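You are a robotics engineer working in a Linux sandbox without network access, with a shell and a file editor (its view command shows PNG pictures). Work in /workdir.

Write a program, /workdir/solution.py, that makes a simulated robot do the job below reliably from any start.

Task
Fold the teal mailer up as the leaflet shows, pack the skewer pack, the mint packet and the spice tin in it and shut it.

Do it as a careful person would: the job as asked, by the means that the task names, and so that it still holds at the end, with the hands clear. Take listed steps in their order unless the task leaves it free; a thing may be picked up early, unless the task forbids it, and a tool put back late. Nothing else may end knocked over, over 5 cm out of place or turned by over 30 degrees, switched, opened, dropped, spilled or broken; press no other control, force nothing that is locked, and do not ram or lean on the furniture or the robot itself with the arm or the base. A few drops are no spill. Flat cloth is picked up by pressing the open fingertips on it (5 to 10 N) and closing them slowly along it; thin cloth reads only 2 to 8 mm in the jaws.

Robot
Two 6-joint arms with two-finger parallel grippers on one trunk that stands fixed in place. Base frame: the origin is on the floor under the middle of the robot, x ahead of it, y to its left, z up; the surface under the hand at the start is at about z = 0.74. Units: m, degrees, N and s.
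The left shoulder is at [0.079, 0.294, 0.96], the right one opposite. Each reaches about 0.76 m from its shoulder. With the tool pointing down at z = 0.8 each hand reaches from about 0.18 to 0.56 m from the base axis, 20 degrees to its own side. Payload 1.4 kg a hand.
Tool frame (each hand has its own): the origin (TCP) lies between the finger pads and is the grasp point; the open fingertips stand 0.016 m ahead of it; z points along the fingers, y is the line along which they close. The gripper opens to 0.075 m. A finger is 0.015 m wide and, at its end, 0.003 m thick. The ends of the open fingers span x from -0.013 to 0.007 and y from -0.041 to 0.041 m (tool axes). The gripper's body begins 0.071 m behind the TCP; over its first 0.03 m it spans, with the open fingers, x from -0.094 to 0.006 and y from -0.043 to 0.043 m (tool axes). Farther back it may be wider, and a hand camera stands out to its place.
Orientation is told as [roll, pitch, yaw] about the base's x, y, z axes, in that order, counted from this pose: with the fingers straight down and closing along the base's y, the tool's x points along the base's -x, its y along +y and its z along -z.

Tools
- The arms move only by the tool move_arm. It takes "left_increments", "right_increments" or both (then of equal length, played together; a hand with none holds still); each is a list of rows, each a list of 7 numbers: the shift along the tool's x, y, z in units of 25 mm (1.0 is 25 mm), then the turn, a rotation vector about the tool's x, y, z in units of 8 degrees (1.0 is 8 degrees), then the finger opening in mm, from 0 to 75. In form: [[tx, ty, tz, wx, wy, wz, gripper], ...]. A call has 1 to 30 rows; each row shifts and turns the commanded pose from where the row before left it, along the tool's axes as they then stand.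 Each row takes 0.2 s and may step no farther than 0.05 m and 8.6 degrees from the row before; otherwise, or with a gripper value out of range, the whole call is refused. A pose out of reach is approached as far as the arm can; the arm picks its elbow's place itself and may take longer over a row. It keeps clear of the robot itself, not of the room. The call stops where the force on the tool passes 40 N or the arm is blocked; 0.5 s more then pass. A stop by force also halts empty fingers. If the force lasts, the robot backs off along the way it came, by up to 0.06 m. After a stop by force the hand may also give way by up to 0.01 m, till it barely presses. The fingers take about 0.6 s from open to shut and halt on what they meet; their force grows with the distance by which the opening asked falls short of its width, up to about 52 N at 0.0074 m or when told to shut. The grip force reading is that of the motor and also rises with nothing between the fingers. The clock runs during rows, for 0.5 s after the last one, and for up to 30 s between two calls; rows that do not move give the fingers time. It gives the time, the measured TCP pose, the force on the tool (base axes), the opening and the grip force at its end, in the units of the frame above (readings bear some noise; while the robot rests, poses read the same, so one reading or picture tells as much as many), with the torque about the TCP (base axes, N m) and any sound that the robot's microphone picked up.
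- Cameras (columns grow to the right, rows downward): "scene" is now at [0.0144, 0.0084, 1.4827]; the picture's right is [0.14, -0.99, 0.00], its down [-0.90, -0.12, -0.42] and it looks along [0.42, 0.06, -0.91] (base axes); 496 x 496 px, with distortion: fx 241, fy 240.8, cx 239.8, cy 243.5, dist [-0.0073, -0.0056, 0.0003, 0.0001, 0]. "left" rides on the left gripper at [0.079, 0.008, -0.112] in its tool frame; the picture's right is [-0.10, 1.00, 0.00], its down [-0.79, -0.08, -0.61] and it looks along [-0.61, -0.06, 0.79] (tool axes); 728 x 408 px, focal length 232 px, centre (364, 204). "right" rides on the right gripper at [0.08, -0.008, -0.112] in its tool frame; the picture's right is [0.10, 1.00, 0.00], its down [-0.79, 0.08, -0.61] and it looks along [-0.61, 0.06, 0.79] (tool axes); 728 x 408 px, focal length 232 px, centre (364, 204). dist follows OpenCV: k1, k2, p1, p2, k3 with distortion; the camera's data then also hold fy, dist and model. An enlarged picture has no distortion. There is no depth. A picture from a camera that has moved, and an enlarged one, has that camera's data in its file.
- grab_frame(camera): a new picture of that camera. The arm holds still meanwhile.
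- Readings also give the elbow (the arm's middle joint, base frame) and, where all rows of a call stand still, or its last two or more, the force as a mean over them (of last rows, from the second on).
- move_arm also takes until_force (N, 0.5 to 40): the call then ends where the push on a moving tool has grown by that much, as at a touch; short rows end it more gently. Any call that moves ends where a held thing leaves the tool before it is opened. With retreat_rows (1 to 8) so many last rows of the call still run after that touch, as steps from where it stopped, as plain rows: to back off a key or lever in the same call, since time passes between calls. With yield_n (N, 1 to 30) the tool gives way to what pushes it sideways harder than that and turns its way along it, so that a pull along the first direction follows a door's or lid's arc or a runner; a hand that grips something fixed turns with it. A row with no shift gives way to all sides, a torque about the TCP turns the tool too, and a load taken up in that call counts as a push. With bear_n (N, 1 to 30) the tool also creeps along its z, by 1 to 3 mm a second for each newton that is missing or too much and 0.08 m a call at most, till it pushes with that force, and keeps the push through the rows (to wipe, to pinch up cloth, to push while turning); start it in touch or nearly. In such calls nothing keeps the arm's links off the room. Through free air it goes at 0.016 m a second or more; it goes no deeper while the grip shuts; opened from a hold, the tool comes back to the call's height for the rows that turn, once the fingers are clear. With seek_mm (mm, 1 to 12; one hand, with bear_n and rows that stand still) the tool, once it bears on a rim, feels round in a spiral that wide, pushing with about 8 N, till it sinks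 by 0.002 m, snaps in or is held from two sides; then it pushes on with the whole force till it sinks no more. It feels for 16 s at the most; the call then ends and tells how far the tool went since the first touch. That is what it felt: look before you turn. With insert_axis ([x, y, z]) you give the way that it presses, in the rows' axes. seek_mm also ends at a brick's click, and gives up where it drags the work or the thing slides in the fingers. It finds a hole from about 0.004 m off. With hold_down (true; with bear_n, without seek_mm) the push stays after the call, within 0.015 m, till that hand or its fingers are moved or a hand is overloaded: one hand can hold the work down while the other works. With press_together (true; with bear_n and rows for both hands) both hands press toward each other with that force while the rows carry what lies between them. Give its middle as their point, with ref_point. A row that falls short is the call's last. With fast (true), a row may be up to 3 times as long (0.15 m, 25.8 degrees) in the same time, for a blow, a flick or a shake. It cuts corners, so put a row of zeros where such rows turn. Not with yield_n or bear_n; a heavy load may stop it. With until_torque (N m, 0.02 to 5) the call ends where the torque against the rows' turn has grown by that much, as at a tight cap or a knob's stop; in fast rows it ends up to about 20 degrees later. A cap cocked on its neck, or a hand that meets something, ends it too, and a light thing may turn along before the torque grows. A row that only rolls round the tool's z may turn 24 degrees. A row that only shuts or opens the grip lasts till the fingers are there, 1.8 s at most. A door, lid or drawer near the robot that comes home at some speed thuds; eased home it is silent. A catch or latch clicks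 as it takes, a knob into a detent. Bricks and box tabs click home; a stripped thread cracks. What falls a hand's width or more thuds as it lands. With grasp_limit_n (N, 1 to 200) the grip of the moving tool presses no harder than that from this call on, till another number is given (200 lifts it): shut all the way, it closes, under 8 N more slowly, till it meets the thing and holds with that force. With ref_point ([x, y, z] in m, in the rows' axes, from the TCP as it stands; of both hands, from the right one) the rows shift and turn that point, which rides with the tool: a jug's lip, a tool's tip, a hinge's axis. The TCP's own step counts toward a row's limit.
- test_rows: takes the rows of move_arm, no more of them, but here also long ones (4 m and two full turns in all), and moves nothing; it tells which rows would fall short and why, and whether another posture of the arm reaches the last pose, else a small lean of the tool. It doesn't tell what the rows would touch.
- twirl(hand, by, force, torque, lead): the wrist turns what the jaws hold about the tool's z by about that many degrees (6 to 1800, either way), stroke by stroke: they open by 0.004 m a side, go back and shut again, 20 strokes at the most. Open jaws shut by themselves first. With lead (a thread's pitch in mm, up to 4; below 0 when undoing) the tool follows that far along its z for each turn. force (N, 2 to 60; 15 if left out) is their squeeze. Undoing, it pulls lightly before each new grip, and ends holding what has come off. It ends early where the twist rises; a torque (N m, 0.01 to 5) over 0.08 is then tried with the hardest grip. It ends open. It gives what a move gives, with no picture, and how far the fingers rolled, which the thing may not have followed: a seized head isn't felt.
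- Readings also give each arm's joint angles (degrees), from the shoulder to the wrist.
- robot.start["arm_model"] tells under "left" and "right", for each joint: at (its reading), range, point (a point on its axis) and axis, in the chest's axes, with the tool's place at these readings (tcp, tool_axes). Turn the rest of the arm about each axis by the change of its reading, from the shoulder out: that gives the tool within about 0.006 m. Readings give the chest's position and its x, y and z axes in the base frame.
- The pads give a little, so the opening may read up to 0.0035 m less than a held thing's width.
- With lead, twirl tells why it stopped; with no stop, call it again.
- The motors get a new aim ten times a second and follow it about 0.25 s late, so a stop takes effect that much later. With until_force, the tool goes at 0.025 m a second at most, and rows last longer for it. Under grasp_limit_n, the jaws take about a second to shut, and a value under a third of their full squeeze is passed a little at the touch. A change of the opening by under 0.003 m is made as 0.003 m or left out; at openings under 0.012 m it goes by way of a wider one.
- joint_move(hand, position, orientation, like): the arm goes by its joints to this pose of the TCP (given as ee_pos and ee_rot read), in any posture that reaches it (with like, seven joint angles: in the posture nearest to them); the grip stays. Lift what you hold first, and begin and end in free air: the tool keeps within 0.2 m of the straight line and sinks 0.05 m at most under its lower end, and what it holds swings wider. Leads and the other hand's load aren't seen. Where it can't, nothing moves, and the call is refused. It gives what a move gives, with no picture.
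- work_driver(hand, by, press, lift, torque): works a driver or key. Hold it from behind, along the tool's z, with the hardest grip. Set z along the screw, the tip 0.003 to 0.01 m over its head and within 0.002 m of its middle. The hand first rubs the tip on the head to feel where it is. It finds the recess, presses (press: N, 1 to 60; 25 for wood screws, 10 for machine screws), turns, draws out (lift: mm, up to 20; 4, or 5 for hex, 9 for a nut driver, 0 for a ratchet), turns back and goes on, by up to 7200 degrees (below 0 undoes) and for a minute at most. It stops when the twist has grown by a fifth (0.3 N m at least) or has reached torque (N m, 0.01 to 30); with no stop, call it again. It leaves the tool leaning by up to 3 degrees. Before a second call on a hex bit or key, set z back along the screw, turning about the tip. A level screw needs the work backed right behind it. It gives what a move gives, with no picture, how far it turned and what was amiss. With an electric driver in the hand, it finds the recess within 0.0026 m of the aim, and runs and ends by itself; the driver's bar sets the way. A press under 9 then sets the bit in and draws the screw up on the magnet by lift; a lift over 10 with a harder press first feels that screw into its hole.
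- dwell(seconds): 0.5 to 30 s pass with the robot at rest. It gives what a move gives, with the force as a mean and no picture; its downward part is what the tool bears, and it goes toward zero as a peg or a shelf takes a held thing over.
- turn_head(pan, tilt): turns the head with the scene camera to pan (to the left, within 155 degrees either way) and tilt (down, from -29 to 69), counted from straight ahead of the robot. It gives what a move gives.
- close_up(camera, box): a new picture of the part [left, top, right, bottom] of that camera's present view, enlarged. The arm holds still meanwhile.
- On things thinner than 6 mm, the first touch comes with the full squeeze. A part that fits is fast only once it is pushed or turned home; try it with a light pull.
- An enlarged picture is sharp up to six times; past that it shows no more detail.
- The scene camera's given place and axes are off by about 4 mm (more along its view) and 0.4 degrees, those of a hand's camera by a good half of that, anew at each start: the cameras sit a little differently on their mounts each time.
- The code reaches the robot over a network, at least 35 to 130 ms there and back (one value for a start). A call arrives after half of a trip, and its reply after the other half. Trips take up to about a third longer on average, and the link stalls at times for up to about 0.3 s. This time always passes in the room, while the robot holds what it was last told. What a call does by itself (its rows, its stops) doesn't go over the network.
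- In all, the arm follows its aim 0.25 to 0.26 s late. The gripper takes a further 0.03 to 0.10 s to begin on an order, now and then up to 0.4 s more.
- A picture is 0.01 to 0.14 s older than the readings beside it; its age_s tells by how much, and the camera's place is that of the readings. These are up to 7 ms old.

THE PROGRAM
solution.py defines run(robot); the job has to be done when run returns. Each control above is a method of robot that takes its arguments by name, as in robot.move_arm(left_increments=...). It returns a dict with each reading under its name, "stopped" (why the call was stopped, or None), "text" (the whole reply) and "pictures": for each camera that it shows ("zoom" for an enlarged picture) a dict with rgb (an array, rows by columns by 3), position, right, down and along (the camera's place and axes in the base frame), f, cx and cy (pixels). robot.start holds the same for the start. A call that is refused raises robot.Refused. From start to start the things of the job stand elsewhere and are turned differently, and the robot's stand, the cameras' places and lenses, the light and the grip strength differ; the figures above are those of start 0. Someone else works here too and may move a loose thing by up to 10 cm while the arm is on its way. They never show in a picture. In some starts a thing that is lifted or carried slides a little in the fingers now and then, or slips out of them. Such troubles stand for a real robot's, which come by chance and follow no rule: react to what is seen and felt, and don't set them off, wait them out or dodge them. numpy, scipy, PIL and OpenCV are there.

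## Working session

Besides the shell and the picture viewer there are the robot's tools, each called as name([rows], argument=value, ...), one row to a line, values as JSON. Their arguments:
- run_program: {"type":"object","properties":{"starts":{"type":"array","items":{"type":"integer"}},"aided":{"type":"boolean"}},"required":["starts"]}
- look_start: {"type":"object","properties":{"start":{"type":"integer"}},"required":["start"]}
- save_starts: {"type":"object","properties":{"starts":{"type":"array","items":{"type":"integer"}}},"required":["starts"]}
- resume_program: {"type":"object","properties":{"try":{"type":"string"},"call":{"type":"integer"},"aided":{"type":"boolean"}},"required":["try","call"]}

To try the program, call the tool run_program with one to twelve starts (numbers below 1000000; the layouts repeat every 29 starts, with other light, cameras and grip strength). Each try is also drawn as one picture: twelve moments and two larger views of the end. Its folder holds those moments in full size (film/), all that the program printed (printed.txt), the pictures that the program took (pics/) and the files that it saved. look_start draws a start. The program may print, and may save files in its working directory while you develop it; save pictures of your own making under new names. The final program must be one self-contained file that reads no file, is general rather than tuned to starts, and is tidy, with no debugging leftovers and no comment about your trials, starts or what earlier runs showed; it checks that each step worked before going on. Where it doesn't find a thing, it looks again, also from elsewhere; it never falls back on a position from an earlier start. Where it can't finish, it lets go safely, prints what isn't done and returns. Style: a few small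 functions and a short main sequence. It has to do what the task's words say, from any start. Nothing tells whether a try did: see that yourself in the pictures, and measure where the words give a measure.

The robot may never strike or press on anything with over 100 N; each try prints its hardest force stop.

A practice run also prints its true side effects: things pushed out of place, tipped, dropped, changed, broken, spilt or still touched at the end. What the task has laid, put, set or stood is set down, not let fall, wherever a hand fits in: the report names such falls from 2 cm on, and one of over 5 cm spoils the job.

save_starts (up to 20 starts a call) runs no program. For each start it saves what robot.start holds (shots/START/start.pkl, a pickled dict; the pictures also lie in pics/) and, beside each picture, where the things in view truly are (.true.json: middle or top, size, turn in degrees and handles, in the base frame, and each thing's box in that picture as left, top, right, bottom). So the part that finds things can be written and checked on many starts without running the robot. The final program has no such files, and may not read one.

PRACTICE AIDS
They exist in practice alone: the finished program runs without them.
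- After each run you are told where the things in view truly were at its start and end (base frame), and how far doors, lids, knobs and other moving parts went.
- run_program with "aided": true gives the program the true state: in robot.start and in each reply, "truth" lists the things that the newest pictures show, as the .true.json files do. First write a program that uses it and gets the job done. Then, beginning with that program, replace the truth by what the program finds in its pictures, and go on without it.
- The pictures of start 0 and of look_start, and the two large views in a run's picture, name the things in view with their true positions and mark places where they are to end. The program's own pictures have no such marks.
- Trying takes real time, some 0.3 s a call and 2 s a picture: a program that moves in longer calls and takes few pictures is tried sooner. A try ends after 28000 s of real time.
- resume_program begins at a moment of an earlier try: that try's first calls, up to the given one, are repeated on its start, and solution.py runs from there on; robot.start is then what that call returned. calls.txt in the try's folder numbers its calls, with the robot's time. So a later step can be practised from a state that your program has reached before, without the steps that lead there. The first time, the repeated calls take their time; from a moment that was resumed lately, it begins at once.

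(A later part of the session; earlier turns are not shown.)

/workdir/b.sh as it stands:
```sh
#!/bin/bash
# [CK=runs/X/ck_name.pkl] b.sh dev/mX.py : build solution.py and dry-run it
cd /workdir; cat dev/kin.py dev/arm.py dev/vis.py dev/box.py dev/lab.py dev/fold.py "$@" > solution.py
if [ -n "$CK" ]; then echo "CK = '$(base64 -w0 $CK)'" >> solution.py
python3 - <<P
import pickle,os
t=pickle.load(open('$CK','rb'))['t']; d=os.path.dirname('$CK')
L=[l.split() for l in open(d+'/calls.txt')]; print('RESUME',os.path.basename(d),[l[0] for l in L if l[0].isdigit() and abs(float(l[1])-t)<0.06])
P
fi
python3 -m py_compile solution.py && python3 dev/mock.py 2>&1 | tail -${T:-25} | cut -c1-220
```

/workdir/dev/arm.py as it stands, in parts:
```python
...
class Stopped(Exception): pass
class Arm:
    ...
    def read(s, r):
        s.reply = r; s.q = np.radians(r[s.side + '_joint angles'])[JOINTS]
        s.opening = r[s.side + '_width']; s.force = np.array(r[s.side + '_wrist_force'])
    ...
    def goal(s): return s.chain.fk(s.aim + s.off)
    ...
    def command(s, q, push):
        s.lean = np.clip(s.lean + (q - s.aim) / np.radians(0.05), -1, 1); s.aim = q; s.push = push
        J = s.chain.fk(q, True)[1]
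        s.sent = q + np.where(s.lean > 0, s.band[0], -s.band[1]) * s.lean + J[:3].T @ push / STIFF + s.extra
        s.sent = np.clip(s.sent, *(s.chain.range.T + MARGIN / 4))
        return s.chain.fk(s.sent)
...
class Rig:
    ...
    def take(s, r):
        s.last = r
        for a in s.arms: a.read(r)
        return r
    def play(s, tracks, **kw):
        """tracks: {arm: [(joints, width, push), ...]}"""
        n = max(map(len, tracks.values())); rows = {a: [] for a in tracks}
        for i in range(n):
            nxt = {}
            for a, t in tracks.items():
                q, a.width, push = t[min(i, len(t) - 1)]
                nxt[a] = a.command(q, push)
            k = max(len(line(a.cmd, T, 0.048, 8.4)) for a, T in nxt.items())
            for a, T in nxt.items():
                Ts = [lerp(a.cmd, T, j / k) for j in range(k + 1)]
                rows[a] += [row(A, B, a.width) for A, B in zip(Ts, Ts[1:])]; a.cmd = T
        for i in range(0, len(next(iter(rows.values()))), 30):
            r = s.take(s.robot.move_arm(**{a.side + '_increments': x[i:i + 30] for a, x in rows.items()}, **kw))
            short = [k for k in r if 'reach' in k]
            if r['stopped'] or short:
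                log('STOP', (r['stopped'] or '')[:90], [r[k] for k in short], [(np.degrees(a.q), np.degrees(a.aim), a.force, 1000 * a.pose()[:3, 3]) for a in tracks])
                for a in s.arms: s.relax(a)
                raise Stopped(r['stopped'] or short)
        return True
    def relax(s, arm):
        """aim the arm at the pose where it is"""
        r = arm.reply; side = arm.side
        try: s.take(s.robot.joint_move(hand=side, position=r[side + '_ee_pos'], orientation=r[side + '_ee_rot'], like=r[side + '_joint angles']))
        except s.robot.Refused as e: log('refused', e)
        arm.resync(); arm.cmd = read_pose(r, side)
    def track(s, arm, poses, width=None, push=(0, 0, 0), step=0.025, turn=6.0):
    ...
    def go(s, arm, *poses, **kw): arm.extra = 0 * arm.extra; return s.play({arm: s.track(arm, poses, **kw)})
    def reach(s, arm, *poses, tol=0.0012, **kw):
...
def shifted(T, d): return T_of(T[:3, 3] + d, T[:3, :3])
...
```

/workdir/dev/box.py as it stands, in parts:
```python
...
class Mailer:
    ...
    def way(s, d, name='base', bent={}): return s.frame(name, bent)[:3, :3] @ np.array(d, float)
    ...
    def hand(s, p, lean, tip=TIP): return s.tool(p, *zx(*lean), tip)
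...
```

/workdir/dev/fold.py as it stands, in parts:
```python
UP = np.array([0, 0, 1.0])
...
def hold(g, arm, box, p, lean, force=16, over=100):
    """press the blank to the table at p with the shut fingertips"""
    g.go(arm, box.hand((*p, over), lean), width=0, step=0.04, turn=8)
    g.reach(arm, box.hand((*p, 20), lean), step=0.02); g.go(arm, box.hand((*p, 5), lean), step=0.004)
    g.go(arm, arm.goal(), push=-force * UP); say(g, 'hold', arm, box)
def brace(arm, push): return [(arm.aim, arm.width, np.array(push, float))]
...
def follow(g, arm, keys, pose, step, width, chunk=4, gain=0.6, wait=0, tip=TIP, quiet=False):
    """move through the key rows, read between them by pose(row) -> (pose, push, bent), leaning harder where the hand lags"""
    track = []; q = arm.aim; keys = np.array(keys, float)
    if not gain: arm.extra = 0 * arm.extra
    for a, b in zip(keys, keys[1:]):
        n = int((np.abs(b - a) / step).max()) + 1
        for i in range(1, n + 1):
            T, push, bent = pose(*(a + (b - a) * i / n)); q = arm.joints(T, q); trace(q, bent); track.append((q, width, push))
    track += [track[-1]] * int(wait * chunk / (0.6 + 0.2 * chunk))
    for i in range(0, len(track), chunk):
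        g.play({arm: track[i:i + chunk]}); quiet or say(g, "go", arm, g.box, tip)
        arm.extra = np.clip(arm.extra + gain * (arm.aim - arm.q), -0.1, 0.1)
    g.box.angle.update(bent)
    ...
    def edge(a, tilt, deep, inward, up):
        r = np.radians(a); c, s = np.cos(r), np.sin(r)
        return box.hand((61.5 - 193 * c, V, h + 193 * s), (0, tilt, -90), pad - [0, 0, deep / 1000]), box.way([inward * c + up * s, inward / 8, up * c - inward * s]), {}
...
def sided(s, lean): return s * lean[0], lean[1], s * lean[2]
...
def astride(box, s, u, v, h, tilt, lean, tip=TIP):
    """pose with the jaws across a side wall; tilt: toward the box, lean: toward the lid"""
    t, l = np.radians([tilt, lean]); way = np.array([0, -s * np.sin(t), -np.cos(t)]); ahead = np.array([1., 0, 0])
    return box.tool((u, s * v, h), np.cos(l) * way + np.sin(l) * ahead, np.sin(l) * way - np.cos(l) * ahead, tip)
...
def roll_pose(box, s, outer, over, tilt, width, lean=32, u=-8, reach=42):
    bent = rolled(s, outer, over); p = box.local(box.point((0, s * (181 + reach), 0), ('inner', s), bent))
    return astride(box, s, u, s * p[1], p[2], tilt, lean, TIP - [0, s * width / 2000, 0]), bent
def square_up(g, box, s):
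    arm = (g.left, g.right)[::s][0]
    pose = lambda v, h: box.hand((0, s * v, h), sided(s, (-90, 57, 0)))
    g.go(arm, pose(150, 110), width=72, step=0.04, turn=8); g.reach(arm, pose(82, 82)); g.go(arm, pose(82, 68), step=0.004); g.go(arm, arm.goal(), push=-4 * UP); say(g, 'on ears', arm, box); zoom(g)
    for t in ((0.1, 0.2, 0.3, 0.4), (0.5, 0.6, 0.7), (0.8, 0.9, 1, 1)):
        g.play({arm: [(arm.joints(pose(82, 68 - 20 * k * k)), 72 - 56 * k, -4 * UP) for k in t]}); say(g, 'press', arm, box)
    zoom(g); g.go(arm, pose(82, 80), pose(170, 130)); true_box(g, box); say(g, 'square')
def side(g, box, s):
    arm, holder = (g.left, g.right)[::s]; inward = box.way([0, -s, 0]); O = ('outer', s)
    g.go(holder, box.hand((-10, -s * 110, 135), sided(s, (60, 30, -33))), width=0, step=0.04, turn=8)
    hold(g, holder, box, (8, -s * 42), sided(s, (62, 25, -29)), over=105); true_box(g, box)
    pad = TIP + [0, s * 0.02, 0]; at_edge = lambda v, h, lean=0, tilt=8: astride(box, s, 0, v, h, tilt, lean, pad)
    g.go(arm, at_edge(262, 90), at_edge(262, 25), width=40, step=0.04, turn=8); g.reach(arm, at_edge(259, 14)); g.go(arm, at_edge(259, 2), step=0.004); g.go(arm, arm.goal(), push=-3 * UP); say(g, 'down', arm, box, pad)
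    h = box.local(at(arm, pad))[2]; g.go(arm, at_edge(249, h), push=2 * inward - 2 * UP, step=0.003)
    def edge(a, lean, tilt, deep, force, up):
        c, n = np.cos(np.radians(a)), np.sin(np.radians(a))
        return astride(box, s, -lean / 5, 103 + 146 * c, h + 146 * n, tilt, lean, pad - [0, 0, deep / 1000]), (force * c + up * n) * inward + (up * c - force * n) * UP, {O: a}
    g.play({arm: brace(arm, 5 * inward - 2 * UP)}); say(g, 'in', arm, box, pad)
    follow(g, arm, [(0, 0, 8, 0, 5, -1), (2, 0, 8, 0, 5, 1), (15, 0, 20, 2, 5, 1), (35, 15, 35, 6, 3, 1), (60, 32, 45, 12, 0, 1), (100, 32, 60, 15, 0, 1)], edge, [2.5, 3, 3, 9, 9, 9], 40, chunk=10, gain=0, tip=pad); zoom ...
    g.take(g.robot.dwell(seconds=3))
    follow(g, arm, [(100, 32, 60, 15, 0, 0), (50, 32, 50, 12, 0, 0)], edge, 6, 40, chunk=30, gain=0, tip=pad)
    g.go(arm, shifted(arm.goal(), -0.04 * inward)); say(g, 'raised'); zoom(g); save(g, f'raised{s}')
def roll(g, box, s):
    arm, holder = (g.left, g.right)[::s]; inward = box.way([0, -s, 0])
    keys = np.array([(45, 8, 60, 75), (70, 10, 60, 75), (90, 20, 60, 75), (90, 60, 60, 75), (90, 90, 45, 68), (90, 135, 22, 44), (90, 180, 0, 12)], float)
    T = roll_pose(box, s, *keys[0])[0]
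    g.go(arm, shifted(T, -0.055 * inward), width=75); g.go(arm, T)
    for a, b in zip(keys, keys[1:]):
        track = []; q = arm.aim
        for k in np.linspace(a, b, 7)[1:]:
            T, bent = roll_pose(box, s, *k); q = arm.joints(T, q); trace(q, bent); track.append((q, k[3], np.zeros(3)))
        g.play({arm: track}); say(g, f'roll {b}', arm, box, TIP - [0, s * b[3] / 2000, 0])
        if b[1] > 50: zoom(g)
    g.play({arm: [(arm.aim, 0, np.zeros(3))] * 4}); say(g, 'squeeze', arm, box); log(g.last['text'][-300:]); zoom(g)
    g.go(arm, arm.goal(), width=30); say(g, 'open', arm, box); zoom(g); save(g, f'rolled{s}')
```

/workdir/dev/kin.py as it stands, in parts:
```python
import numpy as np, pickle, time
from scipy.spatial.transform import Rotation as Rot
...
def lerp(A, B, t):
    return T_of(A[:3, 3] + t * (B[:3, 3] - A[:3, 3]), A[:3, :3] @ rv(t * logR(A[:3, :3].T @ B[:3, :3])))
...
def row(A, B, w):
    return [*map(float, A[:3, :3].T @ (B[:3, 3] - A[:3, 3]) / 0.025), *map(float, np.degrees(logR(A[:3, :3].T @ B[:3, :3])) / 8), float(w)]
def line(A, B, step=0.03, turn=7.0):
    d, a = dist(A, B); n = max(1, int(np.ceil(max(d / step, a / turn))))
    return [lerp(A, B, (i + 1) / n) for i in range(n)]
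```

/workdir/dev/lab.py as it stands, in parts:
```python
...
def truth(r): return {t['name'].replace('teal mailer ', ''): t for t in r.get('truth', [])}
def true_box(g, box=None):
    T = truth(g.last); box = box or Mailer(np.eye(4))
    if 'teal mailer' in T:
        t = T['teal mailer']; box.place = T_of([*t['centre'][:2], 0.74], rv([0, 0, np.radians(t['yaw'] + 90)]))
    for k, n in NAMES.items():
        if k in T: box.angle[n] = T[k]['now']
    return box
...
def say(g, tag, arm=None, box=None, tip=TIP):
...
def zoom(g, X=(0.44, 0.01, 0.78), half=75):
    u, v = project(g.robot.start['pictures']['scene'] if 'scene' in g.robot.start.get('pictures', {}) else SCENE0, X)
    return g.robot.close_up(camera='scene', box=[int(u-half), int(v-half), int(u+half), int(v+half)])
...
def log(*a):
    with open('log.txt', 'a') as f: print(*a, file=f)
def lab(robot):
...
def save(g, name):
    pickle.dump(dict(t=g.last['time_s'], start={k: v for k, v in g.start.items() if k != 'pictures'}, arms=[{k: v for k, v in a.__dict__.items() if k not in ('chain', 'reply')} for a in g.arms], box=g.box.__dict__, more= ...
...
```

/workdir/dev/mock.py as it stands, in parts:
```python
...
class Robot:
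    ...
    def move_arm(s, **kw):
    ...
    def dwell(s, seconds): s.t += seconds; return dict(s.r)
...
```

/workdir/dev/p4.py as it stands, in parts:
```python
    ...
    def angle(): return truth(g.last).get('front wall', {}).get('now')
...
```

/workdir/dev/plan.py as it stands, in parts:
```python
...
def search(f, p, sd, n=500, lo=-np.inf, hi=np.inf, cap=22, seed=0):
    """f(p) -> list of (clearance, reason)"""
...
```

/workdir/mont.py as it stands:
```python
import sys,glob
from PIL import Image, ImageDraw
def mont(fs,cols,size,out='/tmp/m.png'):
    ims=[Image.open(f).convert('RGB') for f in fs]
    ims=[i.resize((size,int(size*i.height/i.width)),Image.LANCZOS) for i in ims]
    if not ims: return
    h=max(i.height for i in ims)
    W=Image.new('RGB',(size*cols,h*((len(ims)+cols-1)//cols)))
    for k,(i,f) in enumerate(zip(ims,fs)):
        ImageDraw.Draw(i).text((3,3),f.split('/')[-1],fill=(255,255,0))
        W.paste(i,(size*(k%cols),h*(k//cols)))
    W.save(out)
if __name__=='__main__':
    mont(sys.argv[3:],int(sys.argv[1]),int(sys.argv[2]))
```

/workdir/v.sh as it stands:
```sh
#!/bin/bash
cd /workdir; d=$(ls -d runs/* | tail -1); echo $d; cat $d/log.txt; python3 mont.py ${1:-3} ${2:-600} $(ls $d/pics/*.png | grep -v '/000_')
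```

View /tmp/m.png

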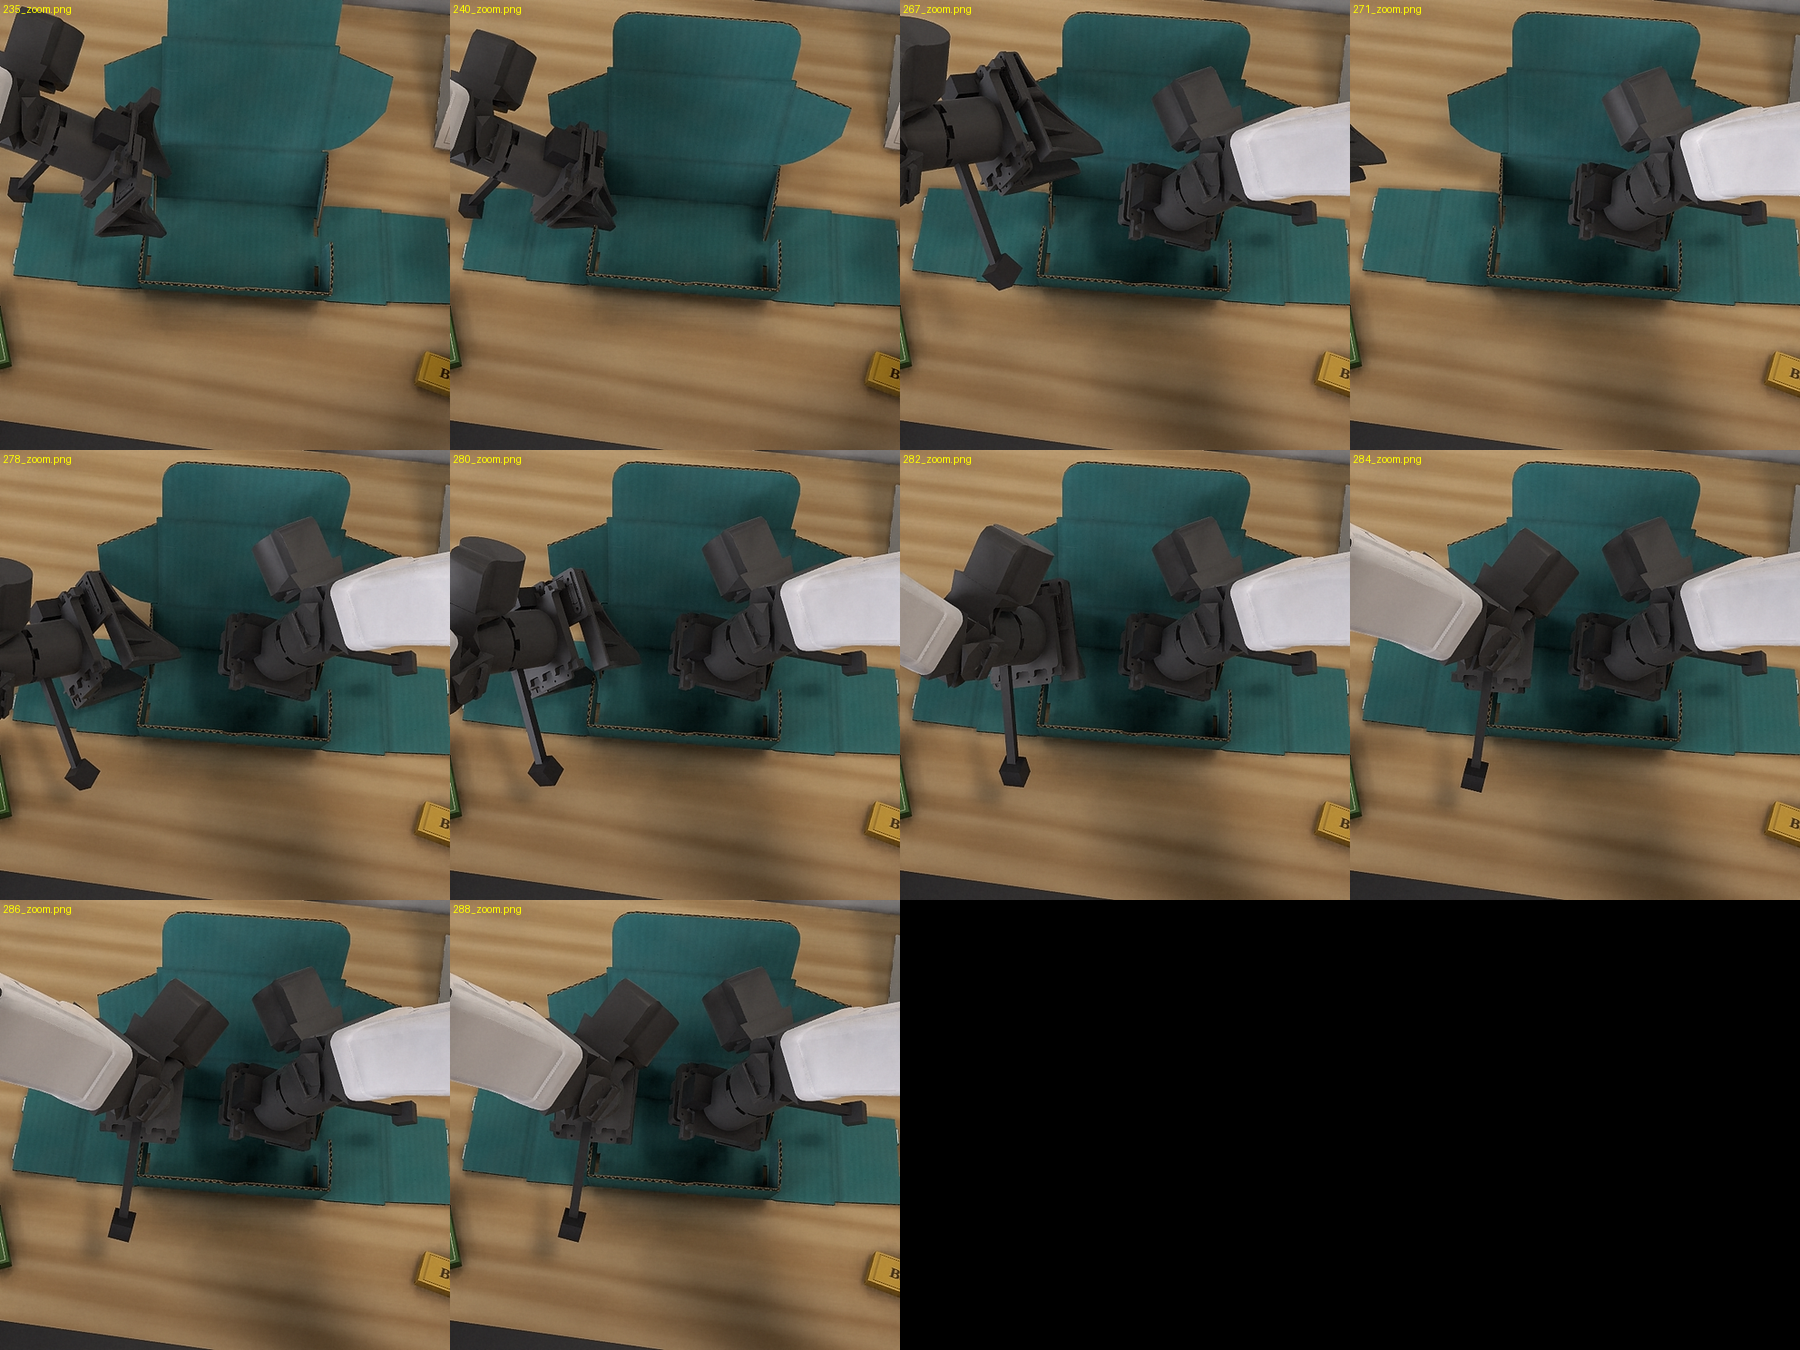

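```bash
cd /workdir && python3 - <<'E'
s=open('dev/fold.py').read()
i=s.index("    def edge(a, lean, tilt, deep, force, up):")
j=s.index("def roll(g, box, s)")
s=s[:i]+'''    def edge(a, force, up):
        k = np.radians(a + min(a * 0.6, 14)); c, n = np.cos(k), np.sin(k); r = 146 - a / 8; a = np.radians(a)
        return astride(box, s, 0, 103 + r * np.cos(a), h + r * np.sin(a), 8, 0, pad), (force * c + up * n) * inward + (up * c - force * n) * UP, {O: np.degrees(a)}
    g.play({arm: brace(arm, 5 * inward - 2 * UP)}); say(g, 'in', arm, box, pad)
    follow(g, arm, [(0, 5, -1), (2, 5, 1), (15, 5.5, 1), (45, 5, 1)], edge, [2, 9, 9], 40, chunk=4, gain=0, tip=pad); zoom(g)
    g.take(g.robot.dwell(seconds=3))
    follow(g, arm, [(45, 2, 0), (20, 0, 0)], edge, 6, 40, chunk=30, gain=0, tip=pad)
    g.go(arm, shifted(arm.goal(), -0.04 * inward)); say(g, 'raised'); zoom(g); save(g, f'raised{s}')
'''+s[j:]
s=s.replace("    hold(g, holder, box, (8, -s * 42), sided(s, (62, 25, -29)), over=105); true_box(g, box)\n","    hold(g, holder, box, (8, -s * 42), sided(s, (62, 25, -29)), over=105); true_box(g, box); save(g, f'held{s}')\ndef pry_side(g, box, s):\n    arm, holder = (g.left, g.right)[::s]; inward = box.way([0, -s, 0]); O = ('outer', s)\n")
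open('dev/fold.py','w').write(s)
E
cat > dev/m1.py <<'E'
def run(robot):
    g, L, R, box = lab(robot)
    square_up(g, box, 1); box.angle.update(front=84, back=85); save(g, 'square')
    side(g, box, 1)
    pry_side(g, box, 1)
E
CK=runs/051_start0/ck_square.pkl ./b.sh dev/m1.py
```

```text
RESUME 051_start0 ['203']
square_up:424<run:460 hit lW 0 left finger 
square_up:426<run:460 hit lW 1 left finger 
pry_side:441<run:462 hit lW 0 left finger [45]
mock ok 46 s
```

```bash
cd /workdir && sed -i 's/return astride(box, s, 0, 103 + r \* np.cos(a), h + r \* np.sin(a), 8, 0, pad)/return astride(box, s, 0, 103 + r * np.cos(a), h + r * np.sin(a), 8, 30 * a * a, pad)/; s/pose = lambda v, h: box.hand((0, s \* v, h), sided(s, (-90, 57, 0)))/pose = lambda v, h: box.hand((-3, s * v, h), sided(s, (-88, 57, 0)))/' dev/fold.py && sed -i 's/square_up(g, box, 1)/square_up(g, box, -1)/' dev/m1.py && CK=runs/051_start0/ck_square.pkl ./b.sh dev/m1.py
```

```text
RESUME 051_start0 ['203']
mock ok 46 s
```

resume_program(try="051_start0", call=203, aided=true)

```text
start 0: the program ran to its end; ended at 361 s after 45 calls; force stops 0; side effects: kit box is still touched; picture: runs/052_start0/film.png
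truly, at the start (base frame, m): teal mailer middle [0.424, 0.016, 0.741], turned -90.0 degrees; skewer pack middle [0.3, -0.295, 0.748], turned -112.0 degrees; teal mailer inside top [0.428, 0.016, 0.743], turned -90.0 degrees; mint packet middle [0.284, 0.262, 0.748], turned -157.0 degrees; spice tin middle [0.228, 0.411, 0.748], turned -64.0 degrees; teal mailer left front ear middle [0.329, 0.144, 0.741], turned to -0.0 degrees (shut 90.0, open 0.0); teal mailer front wall middle [0.327, 0.017, 0.741], turned to 0.0 degrees (shut 90.0, open 0.0); teal mailer right front ear middle [0.327, -0.111, 0.741], turned to -0.0 degrees (shut 90.0, open 0.0); teal mailer left wall top middle [0.425, 0.194, 0.741], turned to 0.0 degrees (shut 90.0, open 0.0); teal mailer left inner wall middle [0.425, 0.232, 0.741], turned to 0.0 degrees (shut 90.0, open 0.0); teal mailer left outer wall middle [0.425, 0.155, 0.741], turned to 0.0 degrees (shut 90.0, open 0.0); teal mailer right outer wall middle [0.423, -0.123, 0.741], turned to 0.0 degrees (shut 90.0, open 0.0); teal mailer right wall top middle [0.423, -0.162, 0.741], turned to 0.0 degrees (shut 90.0, open 0.0); teal mailer left back ear middle [0.52, 0.143, 0.741], turned to 0.0 degrees (shut 90.0, open 0.0); teal mailer right inner wall middle [0.422, -0.2, 0.741], turned to 0.0 degrees (shut 90.0, open 0.0); teal mailer right back ear middle [0.519, -0.112, 0.741], turned to 0.0 degrees (shut 90.0, open 0.0)
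truly, at the end (base frame, m): teal mailer middle [0.434, -0.002, 0.741], turned -87.0 degrees; skewer pack middle [0.289, -0.294, 0.748], turned -104.0 degrees; teal mailer inside top [0.438, -0.001, 0.743], turned -87.0 degrees; mint packet middle [0.284, 0.262, 0.748], turned -157.0 degrees; spice tin middle [0.228, 0.411, 0.748], turned -64.0 degrees; teal mailer right back ear middle [0.475, -0.097, 0.778], turned to 96.0 degrees (shut 90.0, open 0.0); teal mailer back wall middle [0.497, 0.002, 0.777], turned to 85.9 degrees (shut 90.0, open 0.0); teal mailer right front ear middle [0.395, -0.104, 0.782], turned to 89.5 degrees (shut 90.0, open 0.0); teal mailer left inner wall middle [0.422, 0.214, 0.744], turned to -1.6 degrees (shut 90.0, open 0.0); teal mailer front wall middle [0.363, -0.005, 0.776], turned to 75.2 degrees (shut 90.0, open 0.0); teal mailer right outer wall middle [0.441, -0.141, 0.742], turned to 0.1 degrees (shut 90.0, open 0.0); teal mailer left wall top middle [0.424, 0.176, 0.742], turned to 4.7 degrees (shut 90.0, open 0.0); teal mailer right wall top middle [0.443, -0.179, 0.742], turned to -0.1 degrees (shut 90.0, open 0.0); teal mailer lid middle [0.505, 0.002, 0.872], turned to -0.3 degrees (shut 90.0, open 0.0); teal mailer left outer wall middle [0.426, 0.137, 0.742], turned to 0.2 degrees (shut 90.0, open 0.0); teal mailer right lid wing middle [0.511, -0.117, 0.872], turned to 0.1 degrees (shut 90.0, open 0.0)
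truly, parts that move: teal mailer left front ear turns from 90 (shut) to 0 (open) degrees: -0 at the start, -0 to 93.1 on the way, 91.4 at the end; teal mailer front wall turns from 90 (shut) to 0 (open) degrees: 0 at the start, 0 to 75.2 on the way, 75.2 at the end; teal mailer right front ear turns from 90 (shut) to 0 (open) degrees: -0 at the start, -0 to 90.6 on the way, 89.5 at the end; teal mailer left wall top turns from 90 (shut) to 0 (open) degrees: 0 at the start, 0 to 16.6 on the way, 4.7 at the end; teal mailer left inner wall turns from 90 (shut) to 0 (open) degrees: 0 at the start, -1.6 to 14.5 on the way, -1.6 at the end; teal mailer left outer wall turns from 90 (shut) to 0 (open) degrees: 0 at the start, 0 to 12.1 on the way, 0.2 at the end; teal mailer right outer wall turns from 90 (shut) to 0 (open) degrees: 0 at the start, 0 to 0.1 on the way, 0.1 at the end; teal mailer right wall top turns from 90 (shut) to 0 (open) degrees: 0 at the start, -0.1 to 0 on the way, -0.1 at the end
```

```bash
cd /workdir && ./v.sh 4 450 | tail -50
```

```text
runs/052_start0
317 on ears front=72 back=85 lFE=92 lBE=94 lW=13 rFE=90 rBE=97 x=433 y=-2 yaw=3 | p-4,-81,70 e-1,1,2 r1,1,0 F-1,0,8 
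319 press back=90 rBE=96 | p-6,-82,66 e-3,0,1 r1,1,0 F-1,-1,7 
320 press front=75 back=89 rFE=91 rBE=97 | p-5,-81,63 e-2,1,4 r1,1,0 F0,0,9 w32.1 
321 press back=92 lFE=91 rFE=90 rBE=96 | p-6,-81,56 e-3,1,8 r1,1,0 F-2,-2,10 w15.4 
324 square  |  
334 hold back=86 | p6,-44,4 e-2,-2,-1 r0,0,0 F-2,1,18 
343 down  | p2,257,3 e2,-2,1 r0,-1,0 F1,1,6 
346 in  | p2,245,3 e2,-4,1 r-1,0,0 F-6,5,3 
347 go lO=3 lT=3 lI=2 | p1,244,16 e1,-4,-1 r-1,0,0 F0,6,-4 
348 go lO=5 lT=8 lI=8 | p1,241,34 e1,-3,-2 r-1,0,0 F9,4,-2 
350 go lO=8 lT=12 lI=12 | p1,235,50 e1,-3,-3 r-1,0,0 F8,4,-1 
351 go lO=12 lT=17 lI=14 lW=12 | p1,226,66 e1,-2,-4 r-1,0,0 F9,3,1 
353 go lO=0 lT=5 lI=-2 | p-1,204,81 e-1,-15,-5 r-2,0,-1 F9,0,0 
354 go  | p-4,191,94 e-4,-15,-5 r-3,1,-1 F8,-1,0 
355 go  | p-5,189,96 e-5,-13,-6 r-3,1,-1 F8,0,0 
360 go  | p0,236,51 e0,-1,0 r0,0,0 F-9,0,1 
361 raised  |  
```

```bash
cd /workdir
python3 - <<'E'
s=open('dev/fold.py').read()
i=s.index("    def edge(a, force, up):")
j=s.index("def roll(g, box, s)")
s=s[:i]+'''    def edge(a, force, up):
        r = np.radians(a); c, n = np.cos(r), np.sin(r); k = 0.85 * r
        return astride(box, s, 0, 176 + 73 * c, h + 73 * n, 8, 0, pad), (force * np.cos(k) + up * np.sin(k)) * inward + (up * np.cos(k) - force * np.sin(k)) * UP, {('top', s): a}
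    g.play({arm: brace(arm, 6.5 * inward - 2 * UP)}); say(g, 'in', arm, box, pad)
    follow(g, arm, [(0, 6.5, -1), (4, 6.5, 1), (30, 6.5, 1), (68, 6, 1)], edge, [3.5, 9, 9], 40, chunk=4, gain=0, tip=pad); zoom(g)
    g.take(g.robot.dwell(seconds=2))
    follow(g, arm, [(68, 3, 0), (35, 0, 0)], edge, 8, 40, chunk=30, gain=0, tip=pad)
    g.go(arm, shifted(arm.goal(), -0.04 * inward)); say(g, 'raised'); zoom(g); save(g, f'raised{s}')
'''+s[j:]
i=s.index("def square_up"); j=s.index("def side(g")
s=s[:i]+'''def square_up(g, box, s):
    arm = (g.left, g.right)[::s][0]
    pose = lambda u, v, h: box.hand((u, s * v, h), sided(s, (-85, 57, 0)))
    g.go(arm, pose(-30, 150, 110), width=0, step=0.04, turn=8)
    for e in (-1, 1):
        g.go(arm, pose(e * 40, 82, 85)); g.go(arm, pose(e * 40, 82, 68), step=0.004); g.go(arm, arm.goal(), push=-4 * UP); say(g, 'on ear', arm, box)
        for u, h in ((30, 66), (20, 62), (10, 56)): g.go(arm, pose(e * u, 82, h), push=-4 * UP, step=0.004); say(g, 'press', arm, box)
        zoom(g); g.go(arm, pose(e * 10, 82, 85))
    g.go(arm, pose(0, 170, 130)); true_box(g, box); say(g, 'square')
'''+s[j:]
i=s.index("def roll(g, box, s)"); j=s.index("    for a, b in zip(keys, keys[1:]):\n        track = []; q = arm.aim\n        for k in np.linspace(a, b, 7)")
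s=s[:i]+'''def roll(g, box, s):
    arm, holder = (g.left, g.right)[::s]; inward = box.way([0, -s, 0])
    keys = np.array([(0, 25, 50, 0), (20, 38, 57, 10), (45, 42, 60, 50), (70, 45, 60, 75), (90, 55, 60, 75), (90, 90, 45, 68), (90, 135, 22, 44), (90, 180, 0, 12)], float)
    T = roll_pose(box, s, *keys[0])[0]
    g.go(arm, shifted(T, -0.045 * inward + 0.02 * UP), width=0); g.reach(arm, shifted(T, -0.04 * inward - 0.004 * UP)); g.go(arm, shifted(T, -0.004 * UP), step=0.01); say(g, 'under', arm, box)
'''+s[j:]
open('dev/fold.py','w').write(s)
E
cat > dev/m1.py <<'E'
def run(robot):
    g, L, R, box = lab(robot)
    square_up(g, box, 1); box.angle.update(front=84, back=85); save(g, 'square')
    pry_side(g, box, 1)
    roll(g, box, 1)
E
CK=runs/052_start0/ck_held1.pkl ./b.sh dev/m1.py
```

```text
RESUME 052_start0 ['226']
square_up:426<run:462 hit lW 0 left finger 
square_up:427<run:462 hit lW 0 left body 
pry_side:443<run:463 hit lW 0 left finger [68]
roll:456<run:464 hit lI 1 left finger [90, 90, 90]
roll:456<run:464 hit lFE 5 left finger [90, 90, 90]
roll:456<run:464 hit lO 4 left finger [90, 90, 90]
roll:458<run:464 hit lFE 1 left finger [90, 90, 90]
roll:458<run:464 hit lO 2 left finger [90, 90, 90]
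roll:458<run:464 hit lT 0 left finger [90, 90, 90]
roll:458<run:464 hit lI 5 left finger [90, 90, 90]
mock ok 61 s
```

```bash
cd /workdir && sed -i 's/h + 73 \* n, 8, 0, pad)/h + 73 * n, 8 + a \/ 8, 14 * r * r, pad)/; s/pose = lambda u, v, h: box.hand((u, s \* v, h), sided(s, (-85, 57, 0)))/pose = lambda u, v, h: box.hand((u, s * v, h), sided(s, (-65 + u \/ 4, 57, 0)))/' dev/fold.py && CK=runs/052_start0/ck_held1.pkl ./b.sh dev/m1.py
```

```text
RESUME 052_start0 ['226']
square_up:426<run:462 hit lW 2 left body 
square_up:427<run:462 hit lW 3 left body 
roll:456<run:464 hit lI 1 left finger [90, 90, 90]
roll:456<run:464 hit lFE 5 left finger [90, 90, 90]
roll:456<run:464 hit lO 4 left finger [90, 90, 90]
roll:458<run:464 hit lFE 1 left finger [90, 90, 90]
roll:458<run:464 hit lO 2 left finger [90, 90, 90]
roll:458<run:464 hit lT 0 left finger [90, 90, 90]
roll:458<run:464 hit lI 5 left finger [90, 90, 90]
mock ok 61 s
```

resume_program(try="052_start0", call=226, aided=true)

```text
start 0: the program crashed; ended at 402 s after 56 calls; force stops 0; side effects: kit box is still touched; kit box left side is still touched; kit box left inner is still touched; picture: runs/053_start0/film.png
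truly, at the start (base frame, m): teal mailer middle [0.424, 0.016, 0.741], turned -90.0 degrees; skewer pack middle [0.3, -0.295, 0.748], turned -112.0 degrees; teal mailer inside top [0.428, 0.016, 0.743], turned -90.0 degrees; mint packet middle [0.284, 0.262, 0.748], turned -157.0 degrees; spice tin middle [0.228, 0.411, 0.748], turned -64.0 degrees; teal mailer left front ear middle [0.329, 0.144, 0.741], turned to -0.0 degrees (shut 90.0, open 0.0); teal mailer front wall middle [0.327, 0.017, 0.741], turned to 0.0 degrees (shut 90.0, open 0.0); teal mailer right front ear middle [0.327, -0.111, 0.741], turned to -0.0 degrees (shut 90.0, open 0.0); teal mailer left wall top middle [0.425, 0.194, 0.741], turned to 0.0 degrees (shut 90.0, open 0.0); teal mailer left inner wall middle [0.425, 0.232, 0.741], turned to 0.0 degrees (shut 90.0, open 0.0); teal mailer left outer wall middle [0.425, 0.155, 0.741], turned to 0.0 degrees (shut 90.0, open 0.0); teal mailer right outer wall middle [0.423, -0.123, 0.741], turned to 0.0 degrees (shut 90.0, open 0.0); teal mailer right wall top middle [0.423, -0.162, 0.741], turned to 0.0 degrees (shut 90.0, open 0.0); teal mailer left back ear middle [0.52, 0.143, 0.741], turned to 0.0 degrees (shut 90.0, open 0.0); teal mailer right inner wall middle [0.422, -0.2, 0.741], turned to 0.0 degrees (shut 90.0, open 0.0); teal mailer right back ear middle [0.519, -0.112, 0.741], turned to 0.0 degrees (shut 90.0, open 0.0)
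truly, at the end (base frame, m): teal mailer middle [0.434, -0.002, 0.741], turned -87.0 degrees; skewer pack middle [0.289, -0.294, 0.748], turned -104.0 degrees; teal mailer inside top [0.438, -0.002, 0.743], turned -87.0 degrees; mint packet middle [0.284, 0.262, 0.748], turned -157.0 degrees; spice tin middle [0.228, 0.411, 0.748], turned -64.0 degrees; teal mailer left inner wall middle [0.429, 0.093, 0.78], turned to 112.5 degrees (shut 90.0, open 0.0); teal mailer left outer wall middle [0.428, 0.101, 0.777], turned to 89.9 degrees (shut 90.0, open 0.0); teal mailer left wall top middle [0.429, 0.098, 0.814], turned to 64.5 degrees (shut 90.0, open 0.0); teal mailer left front ear middle [0.39, 0.096, 0.779], turned to 89.7 degrees (shut 90.0, open 0.0); teal mailer left back ear middle [0.466, 0.1, 0.778], turned to 89.6 degrees (shut 90.0, open 0.0); teal mailer right back ear middle [0.477, -0.097, 0.778], turned to 95.9 degrees (shut 90.0, open 0.0); teal mailer right front ear middle [0.401, -0.104, 0.779], turned to 89.5 degrees (shut 90.0, open 0.0); teal mailer back wall middle [0.499, 0.001, 0.777], turned to 84.2 degrees (shut 90.0, open 0.0); teal mailer front wall middle [0.368, -0.006, 0.776], turned to 82.6 degrees (shut 90.0, open 0.0); teal mailer right outer wall middle [0.441, -0.141, 0.742], turned to 0.1 degrees (shut 90.0, open 0.0); teal mailer left lid wing middle [0.498, 0.119, 0.873], turned to 12.5 degrees (shut 90.0, open 0.0)
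truly, parts that move: teal mailer left front ear turns from 90 (shut) to 0 (open) degrees: -0 at the start, -0 to 97.4 on the way, 89.7 at the end; teal mailer front wall turns from 90 (shut) to 0 (open) degrees: 0 at the start, 0 to 92.2 on the way, 82.6 at the end; teal mailer right front ear turns from 90 (shut) to 0 (open) degrees: -0 at the start, -0 to 90.6 on the way, 89.5 at the end; teal mailer left wall top turns from 90 (shut) to 0 (open) degrees: 0 at the start, 0 to 71 on the way, 64.5 at the end; teal mailer left inner wall turns from 90 (shut) to 0 (open) degrees: 0 at the start, 0 to 113.1 on the way, 112.5 at the end; teal mailer left outer wall turns from 90 (shut) to 0 (open) degrees: 0 at the start, 0 to 91.3 on the way, 89.9 at the end; teal mailer right outer wall turns from 90 (shut) to 0 (open) degrees: 0 at the start, 0 to 0.1 on the way, 0.1 at the end; teal mailer right wall top turns from 90 (shut) to 0 (open) degrees: 0 at the start, -0.1 to 0 on the way, -0.1 at the end
Traceback (most recent call last):
  File "solution.py", line 464, in run
    roll(g, box, 1)
    ~~~~^^^^^^^^^^^
  File "solution.py", line 456, in roll
    g.play({arm: track}); say(g, f'roll {b}', arm, box, TIP - [0, s * b[3] / 2000, 0])
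    ~~~~~~^^^^^^^^^^^^^^
  File "solution.py", line 119, in play
    raise Stopped(r['stopped'] or short)
<run_path>.Stopped: stopped in row 6 (left hand): the held thing left the tool; the commanded pose is now the measured one
```

```bash
cd /workdir && ./v.sh 4 450 | tail -50
```

```text
runs/053_start0
338 on ear front=76 back=86 lFE=90 lBE=94 lW=13 rFE=90 rBE=96 x=433 y=-2 yaw=3 | p-36,84,67 e4,2,-1 r0,-1,1 F1,2,7 
340 press front=83 | p-26,85,64 e4,3,-2 r1,0,1 F-5,1,5 
341 press front=91 | p-16,85,60 e4,3,-2 r1,-1,1 F-4,1,5 
342 press front=92 lW=12 | p-8,84,55 e2,2,-1 r0,0,1 F-5,2,6 
347 on ear front=84 lFE=88 lBE=95 | p42,83,68 e2,1,0 r0,0,1 F0,2,8 
348 press back=91 lid=-2 | p36,84,66 e6,2,0 r0,-1,1 F7,-4,-1 
349 press back=90 lBE=86 | p18,87,57 e-2,5,-5 r1,1,1 F5,-1,-2 
350 press front=82 back=87 lFE=92 lBE=84 | p1,89,40 e-9,7,-16 r1,3,1 F0,-1,3 
353 square front=81 back=86 |  
361 down  | p-1,258,3 e-1,-1,1 r0,0,0 F-2,2,7 
363 in  | p-2,245,3 e-2,-4,0 r-1,0,0 F-9,8,4 w40.5 
365 go lO=2 lT=2 lI=2 | p-2,245,14 e-2,-3,-3 r0,1,0 F8,3,-4 w40.5 
366 go lO=4 lT=7 lI=7 | p-3,241,29 e-3,-2,-4 r0,1,0 F9,5,-2 w40.5 
367 go lO=5 lT=12 lI=12 | p-3,237,42 e-3,2,-5 r1,1,0 F8,6,-1 w40.5 
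369 go lO=1 lT=29 lI=16 | p-5,225,54 e-5,3,-5 r1,1,0 F8,4,0 
370 go lT=46 | p-6,210,65 e-6,3,-4 r1,1,-1 F7,3,2 
371 go lT=48 | p-6,207,67 e-6,3,-4 r1,1,0 F6,4,3 
376 go lT=23 lI=4 | p-1,236,46 e-1,1,1 r1,0,0 F-9,0,0 
376 raised  |  
384 under lT=25 lI=5 | p-6,220,17 e2,1,0 r0,-1,0 F1,2,4 
387 roll [20. 38. 57. 10.] lO=13 lT=36 lI=8 | p-4,200,64 e4,3,-2 r1,0,1 F4,2,-5 w9.2 
389 roll [45. 42. 60. 50.] lO=36 lT=45 lI=12 | p-3,161,99 e5,3,-1 r1,0,1 F0,4,2 
390 roll [70. 45. 60. 75.] back=85 lBE=85 lO=63 lT=46 | p-4,111,117 e4,2,4 r0,-1,0 F-3,3,5 w74.6 
392 roll [90. 55. 60. 75.] back=84 lBE=93 lO=90 lT=44 lI=11 | p-3,69,107 e5,4,5 r0,-1,1 F-5,5,6 
394 roll [90. 90. 45. 68.] lFE=97 lBE=103 lO=91 lT=70 lI=14 | p2,58,84 e10,4,7 r0,-2,2 F-1,4,0 w68.4 
396 roll [ 90. 135.  22.  44.] lFE=96 lBE=98 lT=71 lI=59 | p4,68,52 e12,3,8 r0,-2,1 F-6,6,3 w43.3 
STOP stopped in row 6 (left hand): the held thing left the tool; the commanded pose is now the  [] [(array([ 32.9,  32.8, 112.9,   9.8, 110.5,  33. ]), array([ 33.5,  33. , 113.1,  11.8, 108.4,  33.4]), array([-0.6, -0.2,  1.8]), array([424.6, 101.5, 790. ]))]
```

View /tmp/m.png

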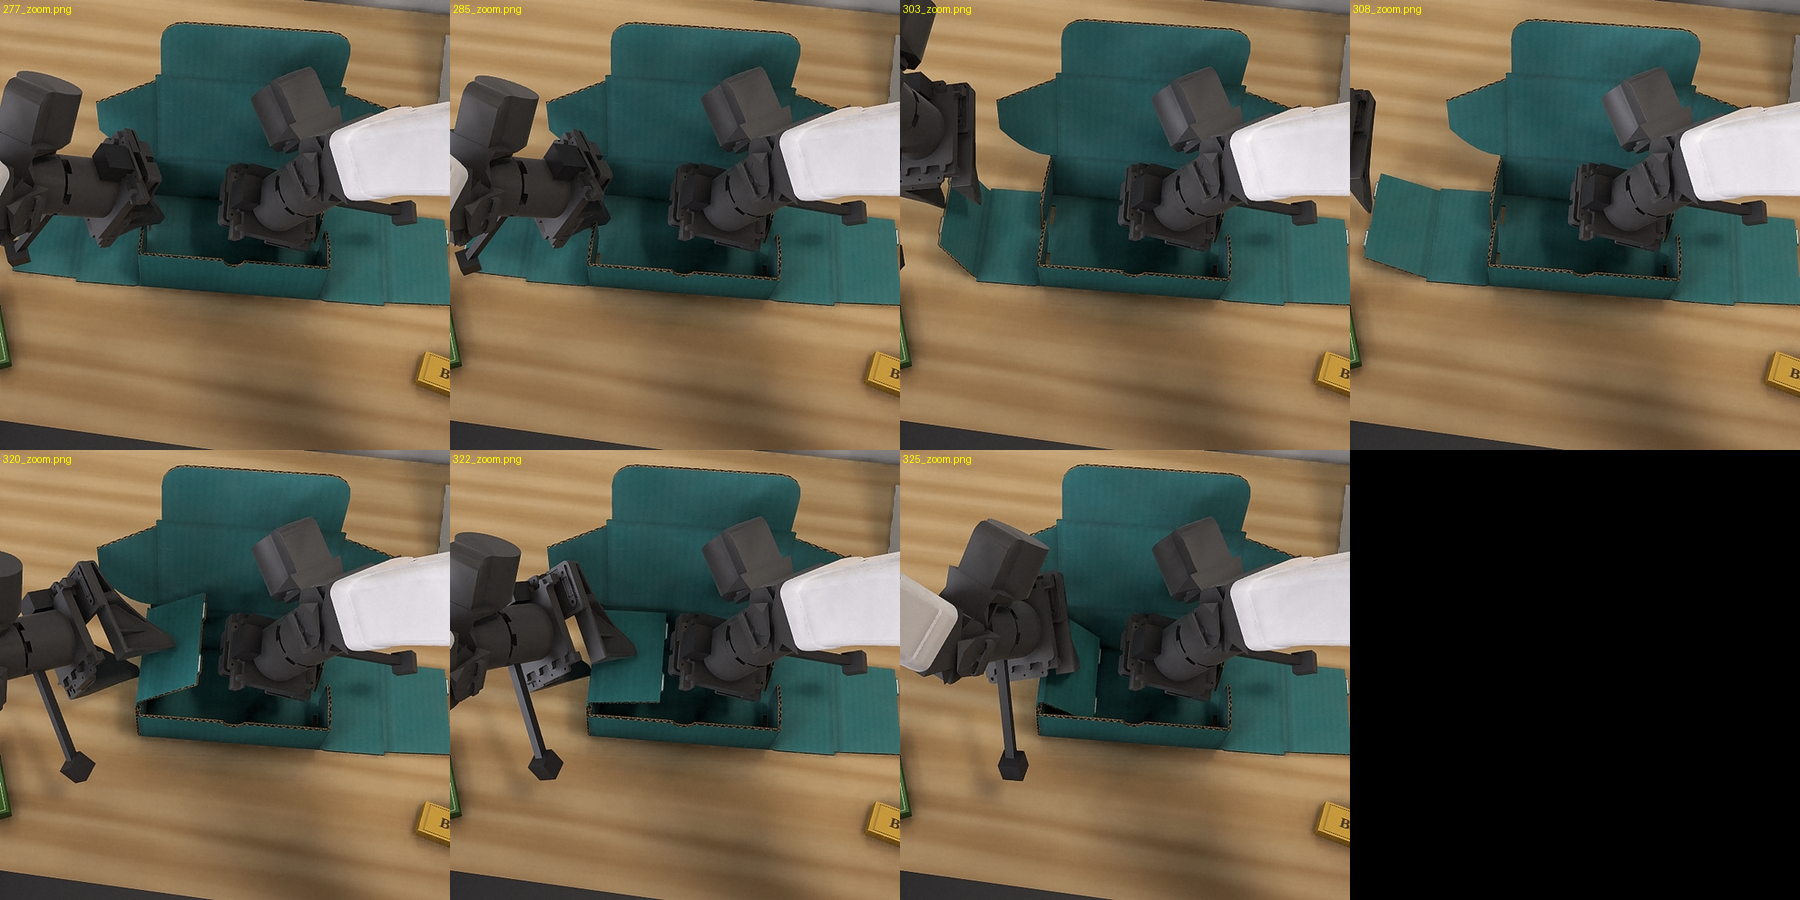

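```bash
cd /workdir
python3 - <<'E'
s=open('dev/arm.py').read()
i=s.index("    def play(s, tracks, **kw):"); j=s.index("    def relax(s, arm):")
s=s[:i]+'''    def play(s, tracks, **kw):
        """tracks: {arm: [(joints, width, push), ...]}"""
        n = max(map(len, tracks.values())); rows = {a: [] for a in tracks}; source = []
        for i in range(n):
            nxt = {}
            for a, t in tracks.items():
                q, a.width, push = t[min(i, len(t) - 1)]
                nxt[a] = a.command(q, push)
            k = max(len(line(a.cmd, T, 0.048, 8.4)) for a, T in nxt.items()); source += [i] * k
            for a, T in nxt.items():
                Ts = [lerp(a.cmd, T, j / k) for j in range(k + 1)]
                rows[a] += [row(A, B, a.width) for A, B in zip(Ts, Ts[1:])]; a.cmd = T
        for i in range(0, len(source), 30):
            r = s.take(s.robot.move_arm(**{a.side + '_increments': x[i:i + 30] for a, x in rows.items()}, **kw))
            short = [k for k in r if 'reach' in k]
            for k in r:
                if 'sound' in k or 'heard' in k: log('SOUND', r['time_s'], r[k])
            if r['stopped'] or short:
                log('STOP', (r['stopped'] or '')[:90], [r[k] for k in short], [(np.degrees(a.q), np.degrees(a.aim), a.force, 1000 * a.pose()[:3, 3]) for a in tracks])
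                rest = {a: [(a.aim, a.width, a.push)] for a in s.arms}
                for a in s.arms: s.relax(a)
                if 'left the tool' not in (r['stopped'] or ''): raise Stopped(r['stopped'] or short)
                done = source[min(i + int(re.search(r'row (\\d+)', r['stopped'])[1]), len(source)) - 1]
                return s.play({**rest, **{a: t[done:] or t[-1:] for a, t in tracks.items()}}, **kw)
        return True
'''+s[j:]
open('dev/arm.py','w').write(s)
s=open('dev/kin.py').read().replace("import numpy as np, pickle, time","import numpy as np, pickle, time, re"); open('dev/kin.py','w').write(s)
s=open('dev/fold.py').read()
i=s.index("    g.play({arm: [(arm.aim, 0, np.zeros(3))] * 4}); say(g, 'squeeze'")
s=s[:i]+'''    g.play({arm: [(arm.aim, 0, np.zeros(3))] * 4}); say(g, 'squeeze', arm, box); log([k for k in g.last]); zoom(g); save(g, f'squeezed{s}')
    for f in (5, 10, 15, 20): g.play({arm: brace(arm, -f * UP) * 2}); say(g, f'down {f}', arm, box); log({k: v['now'] for k, v in truth(g.last).items() if 'wall' in k})
    g.play({arm: brace(arm, 0 * UP)})
    g.go(arm, arm.goal(), width=40); say(g, 'open', arm, box); zoom(g); save(g, f'rolled{s}')
'''
s=s.replace("        if b[1] > 50: zoom(g)\n","")
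open('dev/fold.py','w').write(s)
E
cat > dev/m1.py <<'E'
def run(robot):
    g, L, R, box = lab(robot)
    roll(g, box, 1)
E
CK=runs/053_start0/ck_raised1.pkl ./b.sh dev/m1.py | grep -v 'hit l[IOTF]'
```

```text
RESUME 053_start0 ['262']
mock ok 26 s
```

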